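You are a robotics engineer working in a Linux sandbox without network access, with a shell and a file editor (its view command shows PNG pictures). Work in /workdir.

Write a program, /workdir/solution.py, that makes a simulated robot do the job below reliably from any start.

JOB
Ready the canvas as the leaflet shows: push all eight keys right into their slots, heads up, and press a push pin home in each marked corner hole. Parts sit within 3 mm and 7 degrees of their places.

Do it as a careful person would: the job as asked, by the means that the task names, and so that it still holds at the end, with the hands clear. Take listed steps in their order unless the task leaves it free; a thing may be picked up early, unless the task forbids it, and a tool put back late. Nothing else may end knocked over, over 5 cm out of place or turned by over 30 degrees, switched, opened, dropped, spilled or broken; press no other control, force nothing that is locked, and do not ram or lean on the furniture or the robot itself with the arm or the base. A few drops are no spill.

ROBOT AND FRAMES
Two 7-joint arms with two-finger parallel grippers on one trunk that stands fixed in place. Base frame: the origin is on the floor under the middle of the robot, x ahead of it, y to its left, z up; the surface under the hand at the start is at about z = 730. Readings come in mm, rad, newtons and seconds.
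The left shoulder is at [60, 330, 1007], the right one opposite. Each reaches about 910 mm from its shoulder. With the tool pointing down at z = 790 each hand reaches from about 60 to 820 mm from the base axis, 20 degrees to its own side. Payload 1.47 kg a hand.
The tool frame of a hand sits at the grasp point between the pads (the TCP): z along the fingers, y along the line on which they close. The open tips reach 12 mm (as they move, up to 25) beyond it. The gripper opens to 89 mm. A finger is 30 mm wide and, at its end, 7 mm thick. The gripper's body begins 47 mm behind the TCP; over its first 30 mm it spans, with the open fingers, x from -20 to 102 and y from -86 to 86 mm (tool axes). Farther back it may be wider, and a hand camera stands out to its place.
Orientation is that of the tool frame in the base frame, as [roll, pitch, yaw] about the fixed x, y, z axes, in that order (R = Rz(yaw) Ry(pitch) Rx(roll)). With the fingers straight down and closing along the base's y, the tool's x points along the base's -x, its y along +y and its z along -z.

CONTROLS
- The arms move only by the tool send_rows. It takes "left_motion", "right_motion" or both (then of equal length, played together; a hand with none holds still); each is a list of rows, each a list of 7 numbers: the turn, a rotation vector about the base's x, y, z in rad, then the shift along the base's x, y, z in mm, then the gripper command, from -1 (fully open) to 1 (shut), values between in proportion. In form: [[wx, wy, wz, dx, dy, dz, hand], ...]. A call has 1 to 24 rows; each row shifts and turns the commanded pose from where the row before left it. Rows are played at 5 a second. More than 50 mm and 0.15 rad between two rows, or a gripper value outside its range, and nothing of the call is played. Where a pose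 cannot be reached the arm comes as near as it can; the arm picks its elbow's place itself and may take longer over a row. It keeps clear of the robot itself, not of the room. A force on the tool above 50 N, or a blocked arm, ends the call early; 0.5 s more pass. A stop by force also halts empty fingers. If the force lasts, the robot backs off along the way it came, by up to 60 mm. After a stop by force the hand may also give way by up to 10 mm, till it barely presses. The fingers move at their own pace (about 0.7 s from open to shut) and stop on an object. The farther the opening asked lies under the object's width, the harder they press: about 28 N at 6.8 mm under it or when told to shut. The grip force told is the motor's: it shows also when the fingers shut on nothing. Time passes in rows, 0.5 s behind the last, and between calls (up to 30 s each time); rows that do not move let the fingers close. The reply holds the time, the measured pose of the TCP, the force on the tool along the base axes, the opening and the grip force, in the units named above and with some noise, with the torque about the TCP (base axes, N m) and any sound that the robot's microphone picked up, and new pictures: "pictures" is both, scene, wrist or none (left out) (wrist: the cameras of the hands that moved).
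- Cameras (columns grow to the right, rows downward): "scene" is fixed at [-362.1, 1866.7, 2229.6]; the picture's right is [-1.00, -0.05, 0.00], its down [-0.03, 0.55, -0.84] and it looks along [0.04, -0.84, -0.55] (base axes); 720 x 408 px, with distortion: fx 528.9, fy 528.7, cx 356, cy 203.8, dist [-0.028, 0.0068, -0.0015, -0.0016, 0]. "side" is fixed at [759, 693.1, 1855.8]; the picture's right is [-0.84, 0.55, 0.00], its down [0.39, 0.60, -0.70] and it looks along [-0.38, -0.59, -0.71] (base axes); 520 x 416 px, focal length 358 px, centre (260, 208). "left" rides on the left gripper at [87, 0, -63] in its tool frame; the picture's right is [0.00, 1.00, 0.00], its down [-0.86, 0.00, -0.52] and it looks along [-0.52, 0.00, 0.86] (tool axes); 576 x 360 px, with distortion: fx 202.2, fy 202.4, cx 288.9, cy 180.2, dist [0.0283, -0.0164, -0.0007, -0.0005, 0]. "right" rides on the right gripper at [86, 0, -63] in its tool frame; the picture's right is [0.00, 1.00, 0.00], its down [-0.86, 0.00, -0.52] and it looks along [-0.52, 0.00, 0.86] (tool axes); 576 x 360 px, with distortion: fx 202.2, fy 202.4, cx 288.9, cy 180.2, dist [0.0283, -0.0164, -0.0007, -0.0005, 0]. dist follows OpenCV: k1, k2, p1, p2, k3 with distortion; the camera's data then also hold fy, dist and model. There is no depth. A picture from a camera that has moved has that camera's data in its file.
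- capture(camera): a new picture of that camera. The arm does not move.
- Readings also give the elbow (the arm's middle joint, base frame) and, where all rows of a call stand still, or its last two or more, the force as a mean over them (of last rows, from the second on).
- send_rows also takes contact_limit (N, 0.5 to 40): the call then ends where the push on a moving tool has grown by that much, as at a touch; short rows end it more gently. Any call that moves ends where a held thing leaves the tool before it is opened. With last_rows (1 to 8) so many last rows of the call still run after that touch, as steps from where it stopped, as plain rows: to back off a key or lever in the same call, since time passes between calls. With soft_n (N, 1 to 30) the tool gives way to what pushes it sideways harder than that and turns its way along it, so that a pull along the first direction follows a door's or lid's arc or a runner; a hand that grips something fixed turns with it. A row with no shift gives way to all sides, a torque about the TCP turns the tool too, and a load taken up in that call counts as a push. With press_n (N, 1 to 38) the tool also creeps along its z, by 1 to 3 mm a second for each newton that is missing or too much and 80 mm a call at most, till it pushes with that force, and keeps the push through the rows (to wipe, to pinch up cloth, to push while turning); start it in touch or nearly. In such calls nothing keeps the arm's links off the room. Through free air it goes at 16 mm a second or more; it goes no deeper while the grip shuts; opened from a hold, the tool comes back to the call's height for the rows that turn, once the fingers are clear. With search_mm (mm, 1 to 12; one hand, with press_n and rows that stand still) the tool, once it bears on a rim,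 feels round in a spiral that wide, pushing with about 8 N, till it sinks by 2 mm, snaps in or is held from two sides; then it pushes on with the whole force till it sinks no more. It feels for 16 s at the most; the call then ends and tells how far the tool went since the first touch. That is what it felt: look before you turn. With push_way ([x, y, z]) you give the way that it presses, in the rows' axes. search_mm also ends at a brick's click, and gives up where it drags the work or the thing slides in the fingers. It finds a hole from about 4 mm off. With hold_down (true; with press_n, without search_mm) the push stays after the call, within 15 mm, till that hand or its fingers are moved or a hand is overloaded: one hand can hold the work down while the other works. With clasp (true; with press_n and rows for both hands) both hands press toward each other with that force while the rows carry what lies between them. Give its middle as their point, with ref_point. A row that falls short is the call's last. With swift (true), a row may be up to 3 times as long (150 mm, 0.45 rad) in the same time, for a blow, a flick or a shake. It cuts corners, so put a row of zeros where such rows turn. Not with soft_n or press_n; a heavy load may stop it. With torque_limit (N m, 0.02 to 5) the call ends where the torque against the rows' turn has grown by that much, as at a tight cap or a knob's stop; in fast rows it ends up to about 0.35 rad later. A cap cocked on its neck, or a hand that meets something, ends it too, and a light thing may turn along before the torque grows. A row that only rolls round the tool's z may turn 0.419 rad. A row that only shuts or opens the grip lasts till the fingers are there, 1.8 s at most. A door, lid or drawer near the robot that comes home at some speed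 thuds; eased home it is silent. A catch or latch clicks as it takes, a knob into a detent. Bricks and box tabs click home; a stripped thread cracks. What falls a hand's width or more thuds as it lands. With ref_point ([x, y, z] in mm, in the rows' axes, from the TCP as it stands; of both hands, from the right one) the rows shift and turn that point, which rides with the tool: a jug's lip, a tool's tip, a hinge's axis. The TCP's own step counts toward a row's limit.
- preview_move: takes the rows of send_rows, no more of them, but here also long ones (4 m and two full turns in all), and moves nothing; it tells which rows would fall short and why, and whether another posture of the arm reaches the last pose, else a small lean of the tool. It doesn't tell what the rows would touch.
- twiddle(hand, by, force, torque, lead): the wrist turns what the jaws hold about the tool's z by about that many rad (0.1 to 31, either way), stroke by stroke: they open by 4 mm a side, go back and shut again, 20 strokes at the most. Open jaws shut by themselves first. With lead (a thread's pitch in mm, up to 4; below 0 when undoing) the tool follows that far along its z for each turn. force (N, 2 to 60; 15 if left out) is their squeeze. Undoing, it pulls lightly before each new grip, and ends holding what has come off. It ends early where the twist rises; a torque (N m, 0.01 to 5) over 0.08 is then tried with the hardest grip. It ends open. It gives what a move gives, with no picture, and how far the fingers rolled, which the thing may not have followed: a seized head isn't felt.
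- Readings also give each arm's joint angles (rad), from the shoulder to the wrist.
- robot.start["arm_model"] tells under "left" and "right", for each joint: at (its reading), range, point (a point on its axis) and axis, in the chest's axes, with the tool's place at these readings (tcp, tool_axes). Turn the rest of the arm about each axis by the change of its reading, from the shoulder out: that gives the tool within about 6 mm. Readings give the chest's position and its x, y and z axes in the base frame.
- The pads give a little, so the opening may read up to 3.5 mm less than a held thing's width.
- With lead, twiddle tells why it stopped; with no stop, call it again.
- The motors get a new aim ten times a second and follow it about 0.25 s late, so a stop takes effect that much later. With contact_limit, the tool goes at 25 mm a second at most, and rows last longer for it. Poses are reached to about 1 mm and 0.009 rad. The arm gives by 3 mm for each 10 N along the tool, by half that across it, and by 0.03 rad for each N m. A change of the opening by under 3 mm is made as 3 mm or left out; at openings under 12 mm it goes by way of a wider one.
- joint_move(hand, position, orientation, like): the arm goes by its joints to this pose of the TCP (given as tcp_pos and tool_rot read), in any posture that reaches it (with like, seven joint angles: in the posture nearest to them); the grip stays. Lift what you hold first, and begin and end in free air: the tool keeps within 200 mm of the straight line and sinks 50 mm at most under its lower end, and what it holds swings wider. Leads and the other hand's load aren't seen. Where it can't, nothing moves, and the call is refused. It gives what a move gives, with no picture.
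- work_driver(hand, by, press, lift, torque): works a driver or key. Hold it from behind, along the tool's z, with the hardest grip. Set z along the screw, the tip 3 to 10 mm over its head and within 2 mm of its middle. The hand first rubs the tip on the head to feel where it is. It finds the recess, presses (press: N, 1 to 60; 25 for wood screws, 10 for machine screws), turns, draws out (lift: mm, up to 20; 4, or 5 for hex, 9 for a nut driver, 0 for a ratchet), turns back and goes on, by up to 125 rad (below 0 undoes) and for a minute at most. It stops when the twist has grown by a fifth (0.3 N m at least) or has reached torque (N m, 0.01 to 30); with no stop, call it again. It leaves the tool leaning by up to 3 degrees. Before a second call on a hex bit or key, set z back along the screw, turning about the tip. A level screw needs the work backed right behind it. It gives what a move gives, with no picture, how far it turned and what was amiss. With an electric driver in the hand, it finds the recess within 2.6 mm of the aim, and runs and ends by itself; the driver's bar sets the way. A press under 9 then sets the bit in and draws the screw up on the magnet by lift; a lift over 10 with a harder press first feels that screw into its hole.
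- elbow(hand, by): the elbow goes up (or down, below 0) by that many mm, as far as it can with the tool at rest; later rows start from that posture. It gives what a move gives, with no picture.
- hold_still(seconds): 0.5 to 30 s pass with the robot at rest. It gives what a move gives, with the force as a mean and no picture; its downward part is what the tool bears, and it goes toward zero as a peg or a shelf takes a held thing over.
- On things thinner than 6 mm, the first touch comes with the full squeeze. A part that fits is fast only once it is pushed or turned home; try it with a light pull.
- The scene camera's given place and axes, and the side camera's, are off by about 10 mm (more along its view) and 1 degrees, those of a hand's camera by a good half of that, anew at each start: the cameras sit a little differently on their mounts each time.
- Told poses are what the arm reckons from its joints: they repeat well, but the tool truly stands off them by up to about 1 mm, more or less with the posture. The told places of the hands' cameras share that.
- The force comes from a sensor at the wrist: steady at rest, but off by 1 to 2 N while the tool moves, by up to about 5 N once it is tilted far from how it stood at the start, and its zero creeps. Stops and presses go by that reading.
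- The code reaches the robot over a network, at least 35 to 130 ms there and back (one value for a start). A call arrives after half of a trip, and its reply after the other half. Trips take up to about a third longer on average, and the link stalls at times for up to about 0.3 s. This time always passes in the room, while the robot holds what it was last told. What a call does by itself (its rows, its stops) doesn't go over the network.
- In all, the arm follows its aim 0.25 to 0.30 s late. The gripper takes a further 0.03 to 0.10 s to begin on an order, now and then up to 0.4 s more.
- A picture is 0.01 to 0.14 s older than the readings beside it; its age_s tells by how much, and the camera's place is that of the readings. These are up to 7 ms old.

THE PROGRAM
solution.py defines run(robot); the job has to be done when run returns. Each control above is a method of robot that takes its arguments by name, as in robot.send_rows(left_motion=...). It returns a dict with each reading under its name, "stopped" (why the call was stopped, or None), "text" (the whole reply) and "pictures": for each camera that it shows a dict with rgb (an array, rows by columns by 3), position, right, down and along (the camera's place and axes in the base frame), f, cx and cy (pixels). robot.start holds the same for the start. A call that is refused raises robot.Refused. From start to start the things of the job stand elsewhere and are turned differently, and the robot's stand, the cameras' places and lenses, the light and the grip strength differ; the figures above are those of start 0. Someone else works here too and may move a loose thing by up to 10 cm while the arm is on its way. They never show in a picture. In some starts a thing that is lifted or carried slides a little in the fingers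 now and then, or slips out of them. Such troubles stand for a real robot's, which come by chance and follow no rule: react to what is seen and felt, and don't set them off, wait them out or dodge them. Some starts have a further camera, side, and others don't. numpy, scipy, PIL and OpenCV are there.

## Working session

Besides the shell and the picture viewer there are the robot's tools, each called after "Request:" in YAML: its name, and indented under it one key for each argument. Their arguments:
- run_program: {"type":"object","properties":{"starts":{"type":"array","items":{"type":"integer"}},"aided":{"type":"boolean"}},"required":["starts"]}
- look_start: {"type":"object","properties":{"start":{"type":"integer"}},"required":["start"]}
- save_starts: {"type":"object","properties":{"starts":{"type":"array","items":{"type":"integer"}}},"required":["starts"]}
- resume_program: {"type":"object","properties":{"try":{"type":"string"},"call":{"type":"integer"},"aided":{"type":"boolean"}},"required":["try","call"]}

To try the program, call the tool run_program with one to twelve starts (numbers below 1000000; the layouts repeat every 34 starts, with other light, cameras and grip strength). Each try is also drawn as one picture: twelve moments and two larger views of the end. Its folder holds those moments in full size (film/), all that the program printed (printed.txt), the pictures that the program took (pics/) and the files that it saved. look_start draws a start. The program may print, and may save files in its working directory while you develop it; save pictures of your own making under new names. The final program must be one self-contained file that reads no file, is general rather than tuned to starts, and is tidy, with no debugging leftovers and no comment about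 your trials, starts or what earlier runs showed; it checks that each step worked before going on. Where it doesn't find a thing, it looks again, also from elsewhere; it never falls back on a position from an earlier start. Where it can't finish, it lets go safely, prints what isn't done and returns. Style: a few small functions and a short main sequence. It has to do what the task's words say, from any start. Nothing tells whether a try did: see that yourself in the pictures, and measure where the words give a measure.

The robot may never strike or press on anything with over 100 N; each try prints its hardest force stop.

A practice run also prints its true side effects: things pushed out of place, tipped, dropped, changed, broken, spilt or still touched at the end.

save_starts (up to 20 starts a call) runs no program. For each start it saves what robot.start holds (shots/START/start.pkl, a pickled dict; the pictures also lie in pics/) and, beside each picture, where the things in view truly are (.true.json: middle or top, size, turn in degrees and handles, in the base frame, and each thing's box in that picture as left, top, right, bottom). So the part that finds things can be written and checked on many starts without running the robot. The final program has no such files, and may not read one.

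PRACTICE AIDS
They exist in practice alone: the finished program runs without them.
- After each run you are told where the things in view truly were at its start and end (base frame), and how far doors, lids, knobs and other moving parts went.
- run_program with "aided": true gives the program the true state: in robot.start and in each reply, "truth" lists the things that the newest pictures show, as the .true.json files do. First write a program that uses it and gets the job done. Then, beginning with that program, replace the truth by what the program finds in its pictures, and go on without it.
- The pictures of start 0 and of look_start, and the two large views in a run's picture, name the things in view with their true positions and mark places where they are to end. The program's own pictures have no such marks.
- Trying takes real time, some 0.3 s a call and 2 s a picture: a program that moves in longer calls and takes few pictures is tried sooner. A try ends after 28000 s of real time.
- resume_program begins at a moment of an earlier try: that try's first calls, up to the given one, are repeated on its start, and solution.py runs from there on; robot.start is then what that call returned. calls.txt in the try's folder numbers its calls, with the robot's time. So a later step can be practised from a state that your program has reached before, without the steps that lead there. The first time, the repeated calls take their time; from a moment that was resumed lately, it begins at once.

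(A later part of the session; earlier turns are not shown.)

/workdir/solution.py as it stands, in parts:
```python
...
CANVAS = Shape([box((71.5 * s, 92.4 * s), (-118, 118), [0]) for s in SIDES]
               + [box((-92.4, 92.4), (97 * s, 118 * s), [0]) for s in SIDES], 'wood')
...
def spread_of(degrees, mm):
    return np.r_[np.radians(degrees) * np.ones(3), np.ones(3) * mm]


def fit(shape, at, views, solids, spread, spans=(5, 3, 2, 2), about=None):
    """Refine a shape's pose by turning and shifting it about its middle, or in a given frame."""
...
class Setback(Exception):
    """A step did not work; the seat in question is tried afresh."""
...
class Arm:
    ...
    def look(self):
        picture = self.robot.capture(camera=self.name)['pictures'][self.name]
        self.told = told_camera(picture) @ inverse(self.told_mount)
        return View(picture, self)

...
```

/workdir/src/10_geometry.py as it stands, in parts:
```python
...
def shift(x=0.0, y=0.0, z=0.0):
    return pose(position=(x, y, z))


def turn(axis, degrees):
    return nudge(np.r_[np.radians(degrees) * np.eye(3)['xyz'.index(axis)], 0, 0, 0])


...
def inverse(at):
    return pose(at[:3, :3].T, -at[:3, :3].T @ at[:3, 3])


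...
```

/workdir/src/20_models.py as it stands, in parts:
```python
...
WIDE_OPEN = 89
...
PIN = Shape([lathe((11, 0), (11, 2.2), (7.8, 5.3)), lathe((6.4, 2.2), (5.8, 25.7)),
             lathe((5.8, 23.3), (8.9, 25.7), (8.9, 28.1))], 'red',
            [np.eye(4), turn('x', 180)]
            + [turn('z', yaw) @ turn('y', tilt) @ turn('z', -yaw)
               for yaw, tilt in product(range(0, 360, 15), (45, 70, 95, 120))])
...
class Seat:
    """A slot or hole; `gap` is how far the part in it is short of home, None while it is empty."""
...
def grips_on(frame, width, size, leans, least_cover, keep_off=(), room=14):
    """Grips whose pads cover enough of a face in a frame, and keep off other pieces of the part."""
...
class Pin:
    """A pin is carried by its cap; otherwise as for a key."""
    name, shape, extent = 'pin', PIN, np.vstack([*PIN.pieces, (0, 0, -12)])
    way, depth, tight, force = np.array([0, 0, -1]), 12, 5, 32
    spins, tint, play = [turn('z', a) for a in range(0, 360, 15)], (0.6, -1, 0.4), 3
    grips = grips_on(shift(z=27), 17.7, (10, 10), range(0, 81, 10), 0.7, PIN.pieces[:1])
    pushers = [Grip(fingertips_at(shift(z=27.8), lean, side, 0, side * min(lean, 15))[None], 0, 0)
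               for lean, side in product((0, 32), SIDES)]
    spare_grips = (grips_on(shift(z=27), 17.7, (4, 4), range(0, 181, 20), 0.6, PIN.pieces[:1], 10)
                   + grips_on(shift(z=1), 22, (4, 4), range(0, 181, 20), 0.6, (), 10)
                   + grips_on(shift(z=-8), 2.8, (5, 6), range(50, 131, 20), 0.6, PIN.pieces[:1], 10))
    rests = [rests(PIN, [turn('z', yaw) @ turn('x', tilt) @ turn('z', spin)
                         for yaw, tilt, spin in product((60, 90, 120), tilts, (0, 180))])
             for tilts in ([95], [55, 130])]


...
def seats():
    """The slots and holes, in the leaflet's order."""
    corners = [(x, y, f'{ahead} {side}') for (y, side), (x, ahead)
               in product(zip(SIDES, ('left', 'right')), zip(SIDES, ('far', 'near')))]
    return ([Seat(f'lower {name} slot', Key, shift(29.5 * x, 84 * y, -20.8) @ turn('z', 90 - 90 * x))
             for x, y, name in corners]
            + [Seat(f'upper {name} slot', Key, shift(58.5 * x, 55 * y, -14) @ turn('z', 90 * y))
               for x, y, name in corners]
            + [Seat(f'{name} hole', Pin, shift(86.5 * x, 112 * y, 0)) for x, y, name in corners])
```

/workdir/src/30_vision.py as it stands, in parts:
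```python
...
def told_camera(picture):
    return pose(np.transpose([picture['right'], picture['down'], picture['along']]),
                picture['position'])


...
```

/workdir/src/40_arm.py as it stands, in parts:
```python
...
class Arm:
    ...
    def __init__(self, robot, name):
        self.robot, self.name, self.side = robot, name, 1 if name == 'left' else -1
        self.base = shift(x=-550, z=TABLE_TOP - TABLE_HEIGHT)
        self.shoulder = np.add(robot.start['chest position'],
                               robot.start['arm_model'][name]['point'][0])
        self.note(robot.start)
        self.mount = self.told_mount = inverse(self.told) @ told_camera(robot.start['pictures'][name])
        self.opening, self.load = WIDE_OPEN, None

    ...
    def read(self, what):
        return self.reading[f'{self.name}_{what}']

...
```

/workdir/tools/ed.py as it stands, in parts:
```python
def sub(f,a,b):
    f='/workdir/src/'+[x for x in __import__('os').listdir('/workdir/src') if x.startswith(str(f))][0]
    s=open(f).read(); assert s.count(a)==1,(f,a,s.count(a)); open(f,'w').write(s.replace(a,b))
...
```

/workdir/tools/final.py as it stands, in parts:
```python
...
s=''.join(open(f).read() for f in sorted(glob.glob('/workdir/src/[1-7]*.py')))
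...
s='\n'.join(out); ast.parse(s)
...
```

```bash
cd /workdir && sed -n 741,1125p solution.py
```

```text
    def travel(self, target):
        """Go over everything to a pose, or to above it if it is low."""
        target = self.raised(target)
        if self.reaches(target) and not self.follow(self.route(self.at, target)):
            raise Setback(f'the {self.name} hand was stopped on its way')
        if distance(self.at, target) > 8 or abs(self.read('joint angles')[0]) > 2.6:
            self.reposture(target)
        if distance(self.at, target) > 15:
            raise Setback(f'the {self.name} hand fell short')

    def reposture(self, target):
        """Go to a pose by the joints, high above the work, and end with the elbow up."""
        self.slide(shift(x=-max(0, self.at[0, 3]), z=120) @ self.raised(self.at), 20)
        above = inverse(self.base) @ shift(z=80) @ target
        bearing = np.radians(heading(self.wrist(target) @ self.base[:3, :3]))
        with suppress(self.robot.Refused):
            self.note(self.robot.joint_move(
                hand=self.name, position=above[:3, 3].tolist(),
                orientation=Rotation.from_matrix(above[:3, :3]).as_euler('xyz').tolist(),
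                like=[-self.side * bearing, 0.3, 0, 1.8, 0, 1,
                      self.side * np.radians(self.wound(target))]))
        self.follow(self.route(self.at, target))


# ---------------------------------------------------------------- the scene

class Scene:
    """The arms, and what is known of the seats and the loose parts."""

    def __init__(self, robot):
        self.arms = [Arm(robot, 'right'), Arm(robot, 'left')]
        self.seats, self.parts = seats(), []
        self.doubt, self.dice = 0, np.random.default_rng(0)
        self.centre([View(robot.start['pictures'][arm.name], arm) for arm in self.arms])

    def solids(self, but=None):
        seated = [Part(seat.kind, backed(seat.kind, seat.at, seat.gap))
                  for seat in self.seats if seat.gap is not None and seat is not but]
        return fixtures() + [each for part in seated + self.parts if part is not but
                             for each in part.kind.shape.solids(part.at)]

    def next_step(self):
        """The seats left to do in the first of the leaflet's steps that is not finished."""
        left = [seat for seat in self.seats if not seat.done and seat.failures < 6]
        return [seat for seat in left if self.seats.index(seat) // 4 == self.seats.index(left[0]) // 4]

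    def centre(self, views):
        """Move the origin to about where the canvas is seen; False if it isn't."""
        canvas = find_canvas(views)
        if canvas is not None:
            for arm in self.arms:
                arm.base = inverse(canvas) @ arm.base
        return canvas is not None

    def make_way(self, arm=None):
        """Send all arms but one to their rest, and that one too if it has to be set right."""
        for other in sorted(self.arms, key=lambda each: each is arm):
            if other.strained and not other.load:
                other.reposture(other.rest)
            elif other is not arm and distance(other.at, other.rest) > 20:
                other.travel(other.rest)

    def tour(self, arm):
        """Pictures of this arm's half of the table, from all sides; when in doubt, from new places."""
        self.make_way(arm)
        arm.opening, views = WIDE_OPEN, []
        for x, y, facing in ((-200, -50, -90), (-100, 130, -90), (20, 330, 90), (-110, 150, 90)):
            dx, dy, swing = self.dice.uniform(-15, 15, 3) * min(self.doubt, 3)
            camera = tool_pose((x + dx, y * arm.side + dy, 185), facing * arm.side + swing / 2)
            tool = camera @ shift(*-arm.told_mount[:3, 3])
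            if arm.reaches(tool):
                arm.travel(tool)
                views.append(arm.look())
        return views

    def survey(self):
        """Look the table over with both hands, and locate the canvas and every part anew."""
        self.study([self.tour(arm) for arm in self.arms])

    def study(self, tours):
        views = sum(tours, [])
        fresh = [(arm, tour) for arm, tour in zip(self.arms, tours) if arm.mount is arm.told_mount]
        for arm, tour in fresh:
            calibrate(arm, tour, with_canvas=False)
        if not self.centre(views):
            raise Setback('the canvas is not to be seen')
        for arm, tour in fresh:
            calibrate(arm, tour, with_canvas=True)
        for arm, tour in zip(self.arms, tours):
            canvas, score = fit(CANVAS, np.eye(4), tour, (), spread_of((0.05, 0.05, 2), 5), (8, 5, 3, 2, 2))
            arm.base = inverse(canvas) @ arm.base
        self.parts = []
        for seat in self.seats:
            seen = gauge(seat.kind, seat.at, views, seat.gap)
            if None in (seen, seat.gap) or abs(seen - seat.gap) > 2.5:
                seat.gap = seen
        for kind in (Pin, Key):
            missing = sum(seat.kind is kind and seat.gap is None for seat in self.seats)
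            self.parts += [Part(kind, at)
                           for at in find_parts(kind.shape, missing, views, self.solids())]

    def refit(self, part, view):
        """Locate a loose part afresh, near where it is thought to lie."""
        at, score = fit(part.kind.shape, part.at, [view], self.solids(but=part),
                        spread_of((1.5, 1.5, 5), (3, 3, 0.5)))
        if score < 0.6:
            raise Setback(f'a {part.kind.name} is not where it was')
        part.at = at


def canvas_in(view):
    """The canvas's pose as a close view shows it, free of the errors in the arm's reckoning."""
    at, score = fit(CANVAS, np.eye(4), [view], (), spread_of((0.1, 0.1, 0.4), (2, 2, 0.6)))
    if score < 0.25:
        raise Setback('the canvas is not where it was')
    return at


# ---------------------------------------------------------------- planning

# start and goal are the part's poses, hold is the tool's pose in the part's frame.
Plan = namedtuple('Plan', 'arm part grip hold start goal')


def room(solids, places, holds, opening):
    """For each hold on a part, how far the hand stays from the solids at all the places."""
    tools = np.float32(np.array(places) @ np.array(holds)[:, None])
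    clouds = np.float32(hand_cloud(opening)) @ tools[..., :3, :3].swapaxes(-1, -2)
    return clearance(clouds + tools[..., None, :3, 3], solids).min(axis=1)


def options(scene, arms, grips, starts, goals):
    """The cost and numbers of each feasible choice of arm, grip, start and goal, easiest first."""
    ways = np.linalg.norm((starts[:, None] - goals)[..., :3, 3], axis=-1) / 150
    costs = np.array([[np.add.outer(arm.effort(starts @ grip.poses[0]),
                                    arm.effort(goals @ grip.poses[0]))
                       + ways + grip.risks[0] + 0.5 * (distance(arm.at, arm.rest) < 20)
                       for grip in grips]
                      for arm in arms])
    costs += scene.doubt * scene.dice.random(costs.shape[:3])[..., None]
    return sorted(zip(costs[costs < 30].tolist(), np.argwhere(costs < 30).tolist()))


def choose(scene, parts, grips, goals, lead=0, arms=None):
    """The easiest way to take one of some parts to a goal, coming from `lead` before it."""
    kind, arms = parts[0].kind, arms or scene.arms
    starts = np.array([part.at @ spin for part in parts for spin in kind.spins])
    owners = [part for part in parts for _ in kind.spins]
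    solids, margin = cache(scene.solids), 1.5 - 0.5 * min(scene.doubt, 4)

    @cache
    def free_at_start(g, i):
        return room(solids(owners[i]), [starts[i]], grips[g].poses, grips[g].opening) > margin

    @cache
    def free_at_goal(g, j):
        places = [goals[j], backed(kind, goals[j], lead)]
        return room(solids(), places, grips[g].poses, grips[g].opening) > margin + 1.5 * bool(lead)

    def clear_options():
        queue = options(scene, arms, grips, starts, np.array(goals))
        while queue:
            cost, (a, g, i, j, *k) = heappop(queue)
            if k:
                yield a, g, i, j, grips[g].poses[k[0]]
            elif free_at_start(g, i).any():
                for k in np.flatnonzero(free_at_start(g, i) & free_at_goal(g, j))[:1]:
                    heappush(queue, (cost + grips[g].risks[k] - grips[g].risks[0], [a, g, i, j, k]))

    far_starts, far_goals = set(), set()
    for a, g, i, j, hold in clear_options():
        if (a, g, i) in far_starts or (a, g, j) in far_goals:
            continue
        scene.make_way(arms[a])
        if not arms[a].reaches(starts[i] @ hold):
            far_starts.add((a, g, i))
        elif not arms[a].reaches(starts[i] @ hold, goals[j] @ hold):
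            far_goals.add((a, g, j))
        else:
            return Plan(arms[a], owners[i], grips[g], hold, starts[i], goals[j])
        if len(far_starts) + len(far_goals) > 40:
            break


def choose_rest(scene, parts, grips, arms=None):
    """The easiest way to lay one of some parts on a free spot of the board."""
    for goals in parts[0].kind.rests:
        free = [goal for goal in goals
                if all(distance(goal, part.at) > 70 for part in scene.parts if part not in parts)]
        plan = free and choose(scene, parts, grips, free, arms=arms)
        if plan:
            return plan


# ---------------------------------------------------------------- working

def pick_up(scene, plan):
    arm, part = plan.arm, plan.part
    arm.opening, part.at = plan.grip.opening, plan.start
    arm.travel(part.at @ plan.hold @ shift(z=-50))
    scene.refit(part, arm.look())
    arm.travel(part.at @ plan.hold)
    arm.ease(part.at @ plan.hold, slack=4)
    arm.set_opening(0)
    if abs(arm.read('width') - plan.grip.width) > min(1.5, plan.grip.width / 2):
        raise Setback(f'the grip on a {part.kind.name} failed')
    scene.parts.remove(part)
    arm.load = Part(part.kind, inverse(plan.hold))
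    arm.rise()


def check_load(arm, view):
    """See how the part now sits between the fingers."""
    kind = arm.load.kind
    spread = spread_of((kind.play, 4, kind.play), (2, 0.3, 2))
    fits = [fit(kind.shape, view.tool @ arm.load.at, [view], (), spread * (1 + slip / 5),
                (*range(slip, 0, -3), 3, 2, 2), about=view.tool @ shift(z=20))
            for slip in (0, 6, 15)]
    at, score = max(fits, key=lambda each: each[1] + 0.05 * (each is fits[0]))
    if score < 0.3:
        raise Setback(f'the {kind.name} has slipped')
    arm.load.at = inverse(view.tool) @ at


def let_go(arm, opening):
    arm.set_opening(opening)
    arm.load = None
    arm.rise()


def lay_down(plan):
    """Lower the held part until it touches the board, and let it go."""
    arm, hold = plan.arm, inverse(plan.arm.load.at)
    arm.travel(plan.goal @ hold)
    arm.ease(shift(z=4) @ plan.goal @ hold)
    arm.slide(shift(z=-3) @ plan.goal @ hold, 1, contact_limit=2)
    part = Part(arm.load.kind, arm.at @ arm.load.at)
    let_go(arm, plan.grip.opening)
    return part


def push_in(arm, kind, aim):
    """Push the held part toward an aim, and on if it gets past the rim; how far it stays short."""
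    way, goal = aim[:3, :3] @ kind.way, aim @ inverse(arm.load.at)
    arm.ease(shift(*-(kind.depth + 4) * way) @ goal)
    bias = -arm.force @ way
    arm.slide(shift(*6 * way) @ goal, 1.5, contact_limit=5)
    if 0 < arm.short_of(goal, way) < kind.depth - 1.5:
        arm.press(way, bias + 9, 15)
        arm.press(way, bias + 1.5, 5)
    return arm.short_of(goal, way)


def feel_in(arm, kind, home, radius):
    """Try the held part at its home and then round about; its gap once it is in, else None."""
    across = np.roll(kind.way, 1), np.roll(kind.way, 2)
    angles = np.radians([270, 90, 210, 30, 330, 150])
    for aside in np.vstack([(0, 0), radius * np.c_[np.cos(angles), np.sin(angles)]]) @ across:
        gap = push_in(arm, kind, home @ shift(*aside))
        if gap < kind.tight + 3.5:
            return gap
        home = backed(kind, home, np.clip(gap - kind.depth, 0, 4))
        back = max(kind.depth - gap, 0) + 5
        arm.slide(shift(*-back * home[:3, :3] @ kind.way) @ arm.at, 3, contact_limit=12)


def insert(scene, plan, seat):
    """Bring the held part before its seat as a close view shows the two, and set it in."""
    arm, kind, lead = plan.arm, seat.kind, seat.kind.depth + 4
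    for radius in (1.5, 2.5, 3.5):
        arm.travel(backed(kind, plan.goal, lead) @ inverse(arm.load.at))
        view = arm.look()
        home = canvas_in(view) @ plan.goal
        check_load(arm, view)
        hold, places = inverse(arm.load.at), [backed(kind, plan.goal, by) for by in (lead, 2)]
        if room(scene.solids(), places, [hold], plan.grip.opening)[0] < 0.5:
            raise Setback(f'the {kind.name} has slipped too far')
        arm.travel(backed(kind, home, lead) @ hold)
        gap = feel_in(arm, kind, home, radius)
        if gap is not None:
            seat.gap = max(gap, kind.tight)
            return let_go(arm, plan.grip.opening)
        arm.rise()
    raise Setback(f'the {kind.name} does not go in')


def press_home(scene, seat):
    """Press a part the rest of its way with shut fingers."""
    kind, gap, seat.gap = seat.kind, seat.gap, None
    ready = backed(kind, seat.at, gap + 6)
    plan = choose(scene, [Part(kind, ready)], kind.pushers, [seat.at @ spin for spin in kind.spins])
    seat.gap = gap
    if not plan:
        raise Setback(f'the {kind.name} in the {seat.name} cannot be pressed')
    arm, way = plan.arm, seat.at[:3, :3] @ kind.way
    arm.opening = 0
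    arm.travel(plan.start @ plan.hold)
    start = canvas_in(arm.look()) @ plan.start @ plan.hold
    goal = shift(*(gap + 6) * way) @ start
    arm.travel(start)
    arm.ease(start)
    if arm.slide(shift(*5 * way) @ goal, 1.5, contact_limit=4):
        seat.gap = None
        raise Setback(f'there is no {kind.name} in the {seat.name}')
    pushed = arm.bear(way, kind.force)
    seat.gap = 0 if 'snap' in arm.reading['text'] else max(0, arm.short_of(goal, way))
    arm.slide(shift(*-pushed - 3 * way) @ arm.at, 4)
    arm.rise()


def supply(scene, seat):
    """Put a loose part into a seat; if none lies well for that, lay one better first."""
    kind, goals = seat.kind, [seat.at @ spin for spin in seat.kind.spins]
    for _ in range(2):
        parts = [part for part in scene.parts if part.kind is kind]
        if not parts:
            raise Setback(f'no loose {kind.name} is to be seen')
        plan = choose(scene, parts, kind.grips, goals, kind.depth + 4)
        if plan:
            pick_up(scene, plan)
            return insert(scene, plan, seat)
        plan = choose_rest(scene, parts, kind.spare_grips)
        if not plan:
            break
        pick_up(scene, plan)
        scene.parts.append(lay_down(plan))
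        scene.refit(scene.parts[-1], plan.arm.look())
    raise Setback(f'no {kind.name} can be taken to the {seat.name}')


def fill(scene, seat):
    seat.failures += 1
    if seat.gap is None:
        supply(scene, seat)
    for _ in range(2):
        if not seat.done:
            press_home(scene, seat)
    if not seat.done:
        raise Setback(f'the {seat.kind.name} in the {seat.name} is not home')
    scene.doubt = 0


def recover(scene):
    """Lay down what a hand still holds, and lift the hands clear."""
    for arm in scene.arms:
        opening = round(arm.read('width')) + 12
        if arm.load and arm.read('width') > 1.5:
            with suppress(Setback, arm.robot.Refused):
                arm.rise()
                plan = choose_rest(scene, [Part(arm.load.kind, arm.at @ arm.load.at)],
                                   [Grip(inverse(arm.load.at)[None], None, opening)], [arm])
                if plan:
                    lay_down(plan)
        if arm.load and arm.read('width') > 1.5:
            arm.slide(shift(z=BOARD_TOP - arm.at[2, 3]) @ arm.at, 4, contact_limit=3)
        if arm.opening == 0:
            arm.set_opening(opening)
        arm.load = None
        arm.slide(arm.raised(arm.at))


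def run(robot):
    scene = Scene(robot)
    for _ in range(ROUNDS):
        try:
            recover(scene)
            scene.survey()
            todo = scene.next_step()
            if not todo:
                break
            for seat in todo:
                fill(scene, seat)
        except (Setback, robot.Refused) as reason:
            print(f'Looking again: {reason}.')
            scene.doubt += 1
    with suppress(Setback, robot.Refused):
        recover(scene)
        scene.make_way()
    for seat in scene.seats:
        if not seat.done:
            print(f'Not done: the {seat.kind.name} in the {seat.name}.')
```

```bash
cd /workdir && cat tools/final.py tools/ed.py
```

```text
# final.py : the sources without their development lines -> solution.py
import glob,re,ast
s=''.join(open(f).read() for f in sorted(glob.glob('/workdir/src/[1-7]*.py')))
out=[]
for l in s.split('\n'):
    t=l.strip()
    if re.match(r"(log\(|report\(|def report|notes\.append|find_parts\.log|gauge\.last|adjust\.last|self\.rgb =|self\.why =|d = inverse\(view\.tool\))",t): continue
    l=re.sub(r'; log\(.*$','',l).replace('self.parts, notes = [], []','self.parts = []')
    out.append(l)
s='\n'.join(out); ast.parse(s)
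open('/workdir/solution.py','w').write(s)
for i,l in enumerate(out,1):
    if len(l)>100: print('long',i,len(l),l.strip()[:60])
    if re.search(r'\blog\(|describe|told\(|notes|\.why',l) and 'np.log' not in l: print('left',i,l)
print(len(out),'lines')
def sub(f,a,b):
    f='/workdir/src/'+[x for x in __import__('os').listdir('/workdir/src') if x.startswith(str(f))][0]
    s=open(f).read(); assert s.count(a)==1,(f,a,s.count(a)); open(f,'w').write(s.replace(a,b))
def cut(f,a,b,new):
    f='/workdir/src/'+[x for x in __import__('os').listdir('/workdir/src') if x.startswith(str(f))][0]
    s=open(f).read(); i=s.index(a); j=s.index(b,i) if b else len(s); open(f,'w').write(s[:i]+new+s[j:])
```

```bash
cd /workdir && cp -r src src_bak_0402 && grep -n "score" src/50_scene.py && python3 - <<'EOF'
exec(open('/workdir/tools/ed.py').read())
sub(20,"""                   + grips_on(shift(z=-8), 2.8, (5, 6), range(50, 131, 20), 0.6, PIN.pieces[:1], 10))""",
"""                   + grips_on(shift(z=-8), 2.8, (5, 6), range(50, 131, 20), 0.6,
                              PIN.pieces[:1], 10))""")
sub(20,"""    return ([Seat(f'lower {name} slot', Key, shift(29.5 * x, 84 * y, -20.8) @ turn('z', 90 - 90 * x))
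             for x, y, name in corners]
            + [Seat(f'upper {name} slot', Key, shift(58.5 * x, 55 * y, -14) @ turn('z', 90 * y))
               for x, y, name in corners]
            + [Seat(f'{name} hole', Pin, shift(86.5 * x, 112 * y, 0)) for x, y, name in corners])""",
"""    lower = [Seat(f'lower {name} slot', Key,
                  shift(29.5 * x, 84 * y, -20.8) @ turn('z', 90 - 90 * x))
             for x, y, name in corners]
    upper = [Seat(f'upper {name} slot', Key, shift(58.5 * x, 55 * y, -14) @ turn('z', 90 * y))
             for x, y, name in corners]
    holes = [Seat(f'{name} hole', Pin, shift(86.5 * x, 112 * y, 0)) for x, y, name in corners]
    return lower + upper + holes""")
sub(40,"""        self.mount = self.told_mount = inverse(self.told) @ told_camera(robot.start['pictures'][name])
        self.opening, self.load = WIDE_OPEN, None""",
"""        self.told_mount = inverse(self.told) @ told_camera(robot.start['pictures'][name])
        self.mount, self.opening, self.load = self.told_mount, WIDE_OPEN, None""")
sub(50,"""        left = [seat for seat in self.seats if not seat.done and seat.failures < 6]
        return [seat for seat in left if self.seats.index(seat) // 4 == self.seats.index(left[0]) // 4]""",
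"""        steps = [[seat for seat in self.seats[first:first + 4]
                  if not seat.done and seat.failures < 6] for first in (0, 4, 8)]
        return next(filter(None, steps), [])""")
sub(50,'''"""Pictures of this arm's half of the table, from all sides; when in doubt, from new places."""''',
'''"""Pictures of this arm's half of the table; when in doubt, from new places."""''')
EOF
grep -n -B2 -A6 "fit(CANVAS, np.eye(4), tour" src/50_scene.py
```

```text
68:            canvas, score = fit(CANVAS, np.eye(4), tour, (), spread_of((0.05, 0.05, 2), 5), (8, 5, 3, 2, 2))
70:            log(f'survey {arm.name} {score:.2f}', inverse(arm.base)[:3, 3], f'{-heading(arm.base[:3, 0]):.2f}')
85:        at, score = fit(part.kind.shape, part.at, [view], self.solids(but=part),
87:        log(f'v{view.n} refit {part.kind.name} {score:.2f}', (at - part.at)[:3, 3])
88:        if score < 0.6:
95:    at, score = fit(CANVAS, np.eye(4), [view], (), spread_of((0.1, 0.1, 0.4), (2, 2, 0.6)))
96:    log(f'v{view.n} canvas {score:.2f}', at[:3, 3], f'{heading(at[:3,0]):.2f}')
97:    if score < 0.25:
67-            calibrate(arm, tour, with_canvas=True)
68-        for arm, tour in zip(self.arms, tours):
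69:            canvas, score = fit(CANVAS, np.eye(4), tour, (), spread_of((0.05, 0.05, 2), 5), (8, 5, 3, 2, 2))
70-            arm.base = inverse(canvas) @ arm.base
71-            log(f'survey {arm.name} {score:.2f}', inverse(arm.base)[:3, 3], f'{-heading(arm.base[:3, 0]):.2f}')
72-        self.parts, notes = [], []
73-        for seat in self.seats:
74-            seen = gauge(seat.kind, seat.at, views, seat.gap)
75-            notes.append(f'{seen}/{100 * gauge.last[2]:.0f}/{gauge.last[3]}')
```

```bash
cd /workdir && ls; ls -d tries/* 2>/dev/null | tail -5; grep -rh "survey \(left\|right\)" --include=printed.txt . | sed -E 's/.*survey (left|right) ([0-9.]+).*/\2/' | sort -n | awk '{a[NR]=$1} END {print NR, a[1], a[2], a[3], a[5], a[10], a[int(NR/2)], a[NR]}'
```

```text
pics
runs
shots
solution.py
src
src_bak_0402
src_v1
start0
tools
view
0       
```

```bash
cd /workdir && ls runs | tail -5; ls runs/$(ls runs | tail -1); grep -h "survey " runs/01[5-8]*/printed.txt | head -5; cat tools/dbg.py | head -60
```

```text
017_start114
018_start116
018_start117
018_start118
018_start119
calls.txt
film
film.png
log.txt
pics
printed.txt
solution.py
start.pkl
v000.pkl
v001.pkl
v002.pkl
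v003.pkl
v004.pkl
v005.pkl
v006.pkl
v007.pkl
v008.pkl
v009.pkl
v010.pkl
v011.pkl
v012.pkl
v013.pkl
v014.pkl
v015.pkl
v016.pkl
v017.pkl
v018.pkl
v019.pkl
v020.pkl
v021.pkl
v022.pkl
v023.pkl
v024.pkl
v025.pkl
v026.pkl
v027.pkl
v028.pkl
v029.pkl
v030.pkl
v031.pkl
v032.pkl
v033.pkl
v034.pkl
v035.pkl
v036.pkl
v037.pkl
v038.pkl
v039.pkl
v040.pkl
v041.pkl
v042.pkl
v043.pkl
v044.pkl
v045.pkl
v046.pkl
v047.pkl
v048.pkl
v049.pkl
v050.pkl
v051.pkl
v052.pkl
v053.pkl
v054.pkl
v055.pkl
v056.pkl
v057.pkl
v058.pkl
v059.pkl
v060.pkl
v061.pkl
v062.pkl
v063.pkl
v064.pkl
v065.pkl
v066.pkl
v067.pkl
v068.pkl
v069.pkl
v070.pkl
v071.pkl
v072.pkl
v073.pkl
v074.pkl
v075.pkl
v076.pkl
v077.pkl
v078.pkl
v079.pkl
v080.pkl
v081.pkl
v082.pkl
v083.pkl
v084.pkl
v085.pkl
v086.pkl
v087.pkl
v088.pkl
v089.pkl
v090.pkl
v091.pkl
v092.pkl
v093.pkl


# ---- development only
import pickle, time
np.set_printoptions(suppress=True, linewidth=200, precision=2)
_look = Arm.look
def _saving_look(self):
    picture = self.robot.capture(camera=self.name)['pictures'][self.name]
    self.told = told_camera(picture) @ inverse(self.told_mount)
    n = _saving_look.n = getattr(_saving_look, 'n', -1) + 1
    v = View(picture, self); v.n = n
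    pickle.dump({'pic': picture, 'arm': self.name, 'mount': self.mount, 'base': self.base, 'load': None if self.load is None else (self.load.kind.name, self.load.at),
                 'r': {k: x for k, x in self.reading.items() if k != 'pictures'}}, open(f'v{n:03}.pkl', 'wb'))
    return v
Arm.look = _saving_look
find_parts.log = []
_LOG = open('log.txt', 'w') if __name__ != 'offline' else None
_clock = [0]
_note = Arm.note
def _noting(self, reading):
    _note(self, reading); _clock[0] = reading['clock']
Arm.note = _noting
def log(*a):
    print(f'{_clock[0]:5.0f}', *a, file=_LOG, flush=True)
def describe(arm, tool):
    lean = lean_of(tool); z = tool[:3, 2]
    return f'{tool[:3,3].round()} lean {np.degrees(np.linalg.norm(lean)):.0f}@{heading(-z):.0f} camz {tool[2,0]:.1f} w {arm.wound(tool):.0f} r {np.linalg.norm(arm.wrist(tool)):.0f}'

def told(arm):
    return [l[:200] for l in arm.reading['text'].split('\n') if l and not l.startswith(('left', 'right', 'clock', 'chest', 'head', 'stopped'))]
_init = Scene.__init__
def _saving_init(self, robot):
    if _LOG: pickle.dump(robot.start, open('start.pkl', 'wb'))
    _init(self, robot)
Scene.__init__ = _saving_init
```

```bash
cd /workdir && grep -h "survey \(left\|right\)" runs/01[3-8]*/log.txt | sed -E 's/.*survey (left|right) ([0-9.]+).*/\2/' | sort -n | awk '{a[NR]=$1} END {print NR, a[1], a[2], a[3], a[5], a[10], a[int(NR/2)], a[NR]}'; df -h /workdir /tmp | cat; du -sh runs
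```

```text
344 0.69 0.70 0.70 0.75 0.77 0.93 0.98
Filesystem      Size  Used Avail Use% Mounted on
/dev/vda        252G  5.1G   77G   7% /
/dev/vda        252G  5.1G   77G   7% /
3.5G	runs
```

```bash
cd /workdir && python3 - <<'EOF'
exec(open('/workdir/tools/ed.py').read())
sub(50,"""            canvas, score = fit(CANVAS, np.eye(4), tour, (), spread_of((0.05, 0.05, 2), 5), (8, 5, 3, 2, 2))
""","""            canvas, score = fit(CANVAS, np.eye(4), tour, (), spread_of((0.05, 0.05, 2), 5),
                                (8, 5, 3, 2, 2))
            if score < 0.4:
                arm.mount = arm.told_mount
                raise Setback('the canvas is not seen clearly')
""")
sub(50,"""                views.append(arm.look())
        return views""","""                views.append(arm.look())
        if not views:
            raise Setback(f'the {arm.name} hand cannot get over the table')
        return views""")
EOF
python3 tools/final.py && python3 - <<'EOF'
import ast,time,builtins
src=open('/workdir/solution.py').read()
t=time.time(); g={'__name__':'x'}; exec(compile(src,'solution.py','exec'),g); print('import',round(time.time()-t,1),'s')
tree=ast.parse(src)
names=[n.id for n in ast.walk(tree) if isinstance(n,ast.Name) and isinstance(n.ctx,ast.Load)]+[n.attr for n in ast.walk(tree) if isinstance(n,ast.Attribute) and isinstance(n.ctx,ast.Load)]
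for n in ast.walk(tree):
    if isinstance(n,(ast.FunctionDef,ast.ClassDef)) and n.name not in names and not n.name.startswith('__'): print('unused def',n.name)
    if isinstance(n,ast.FunctionDef):
        st={m.id for m in ast.walk(n) if isinstance(m,ast.Name) and isinstance(m.ctx,ast.Store)}|{a.arg for a in n.args.args}
        ld={m.id for m in ast.walk(n) if isinstance(m,ast.Name) and isinstance(m.ctx,ast.Load)}
        u=st-ld-{'_','self'}
        if u: print('unused in',n.name,u)
        if n.end_lineno-n.lineno>25: print('long fn',n.name,n.end_lineno-n.lineno)
    if isinstance(n,ast.Attribute) and isinstance(n.ctx,ast.Store) and n.attr not in names: print('attr never read',n.attr)
for n in tree.body:
    if isinstance(n,ast.Assign):
        for m in ast.walk(n):
            if isinstance(m,ast.Name) and isinstance(m.ctx,ast.Store) and m.id not in names: print('unused global',m.id)
    if isinstance(n,(ast.Import,ast.ImportFrom)):
        for a in n.names:
            if (a.asname or a.name) not in names: print('unused import',a.name)
# undefined names
defined=set(g)|set(dir(builtins))
for n in ast.walk(tree):
    if isinstance(n,ast.Name) and isinstance(n.ctx,ast.Store): defined.add(n.id)
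    if isinstance(n,ast.arg): defined.add(n.arg)
    if isinstance(n,ast.FunctionDef): defined.add(n.name)
    if isinstance(n,ast.ExceptHandler) and n.name: defined.add(n.name)
print('undefined',{n.id for n in ast.walk(tree) if isinstance(n,ast.Name)}-defined)
print([s.name for s in g['seats']()])
EOF
grep -n "\.n\b\|open(\|pickle\|print(" solution.py
```

```text
1132 lines
import 3.3 s
long fn choose 38
undefined set()
['lower far left slot', 'lower near left slot', 'lower far right slot', 'lower near right slot', 'upper far left slot', 'upper near left slot', 'upper far right slot', 'upper near right slot', 'far left hole', 'near left hole', 'far right hole', 'near right hole']
1124:            print(f'Looking again: {reason}.')
1131:            print(f'Not done: the {seat.kind.name} in the {seat.name}.')
```

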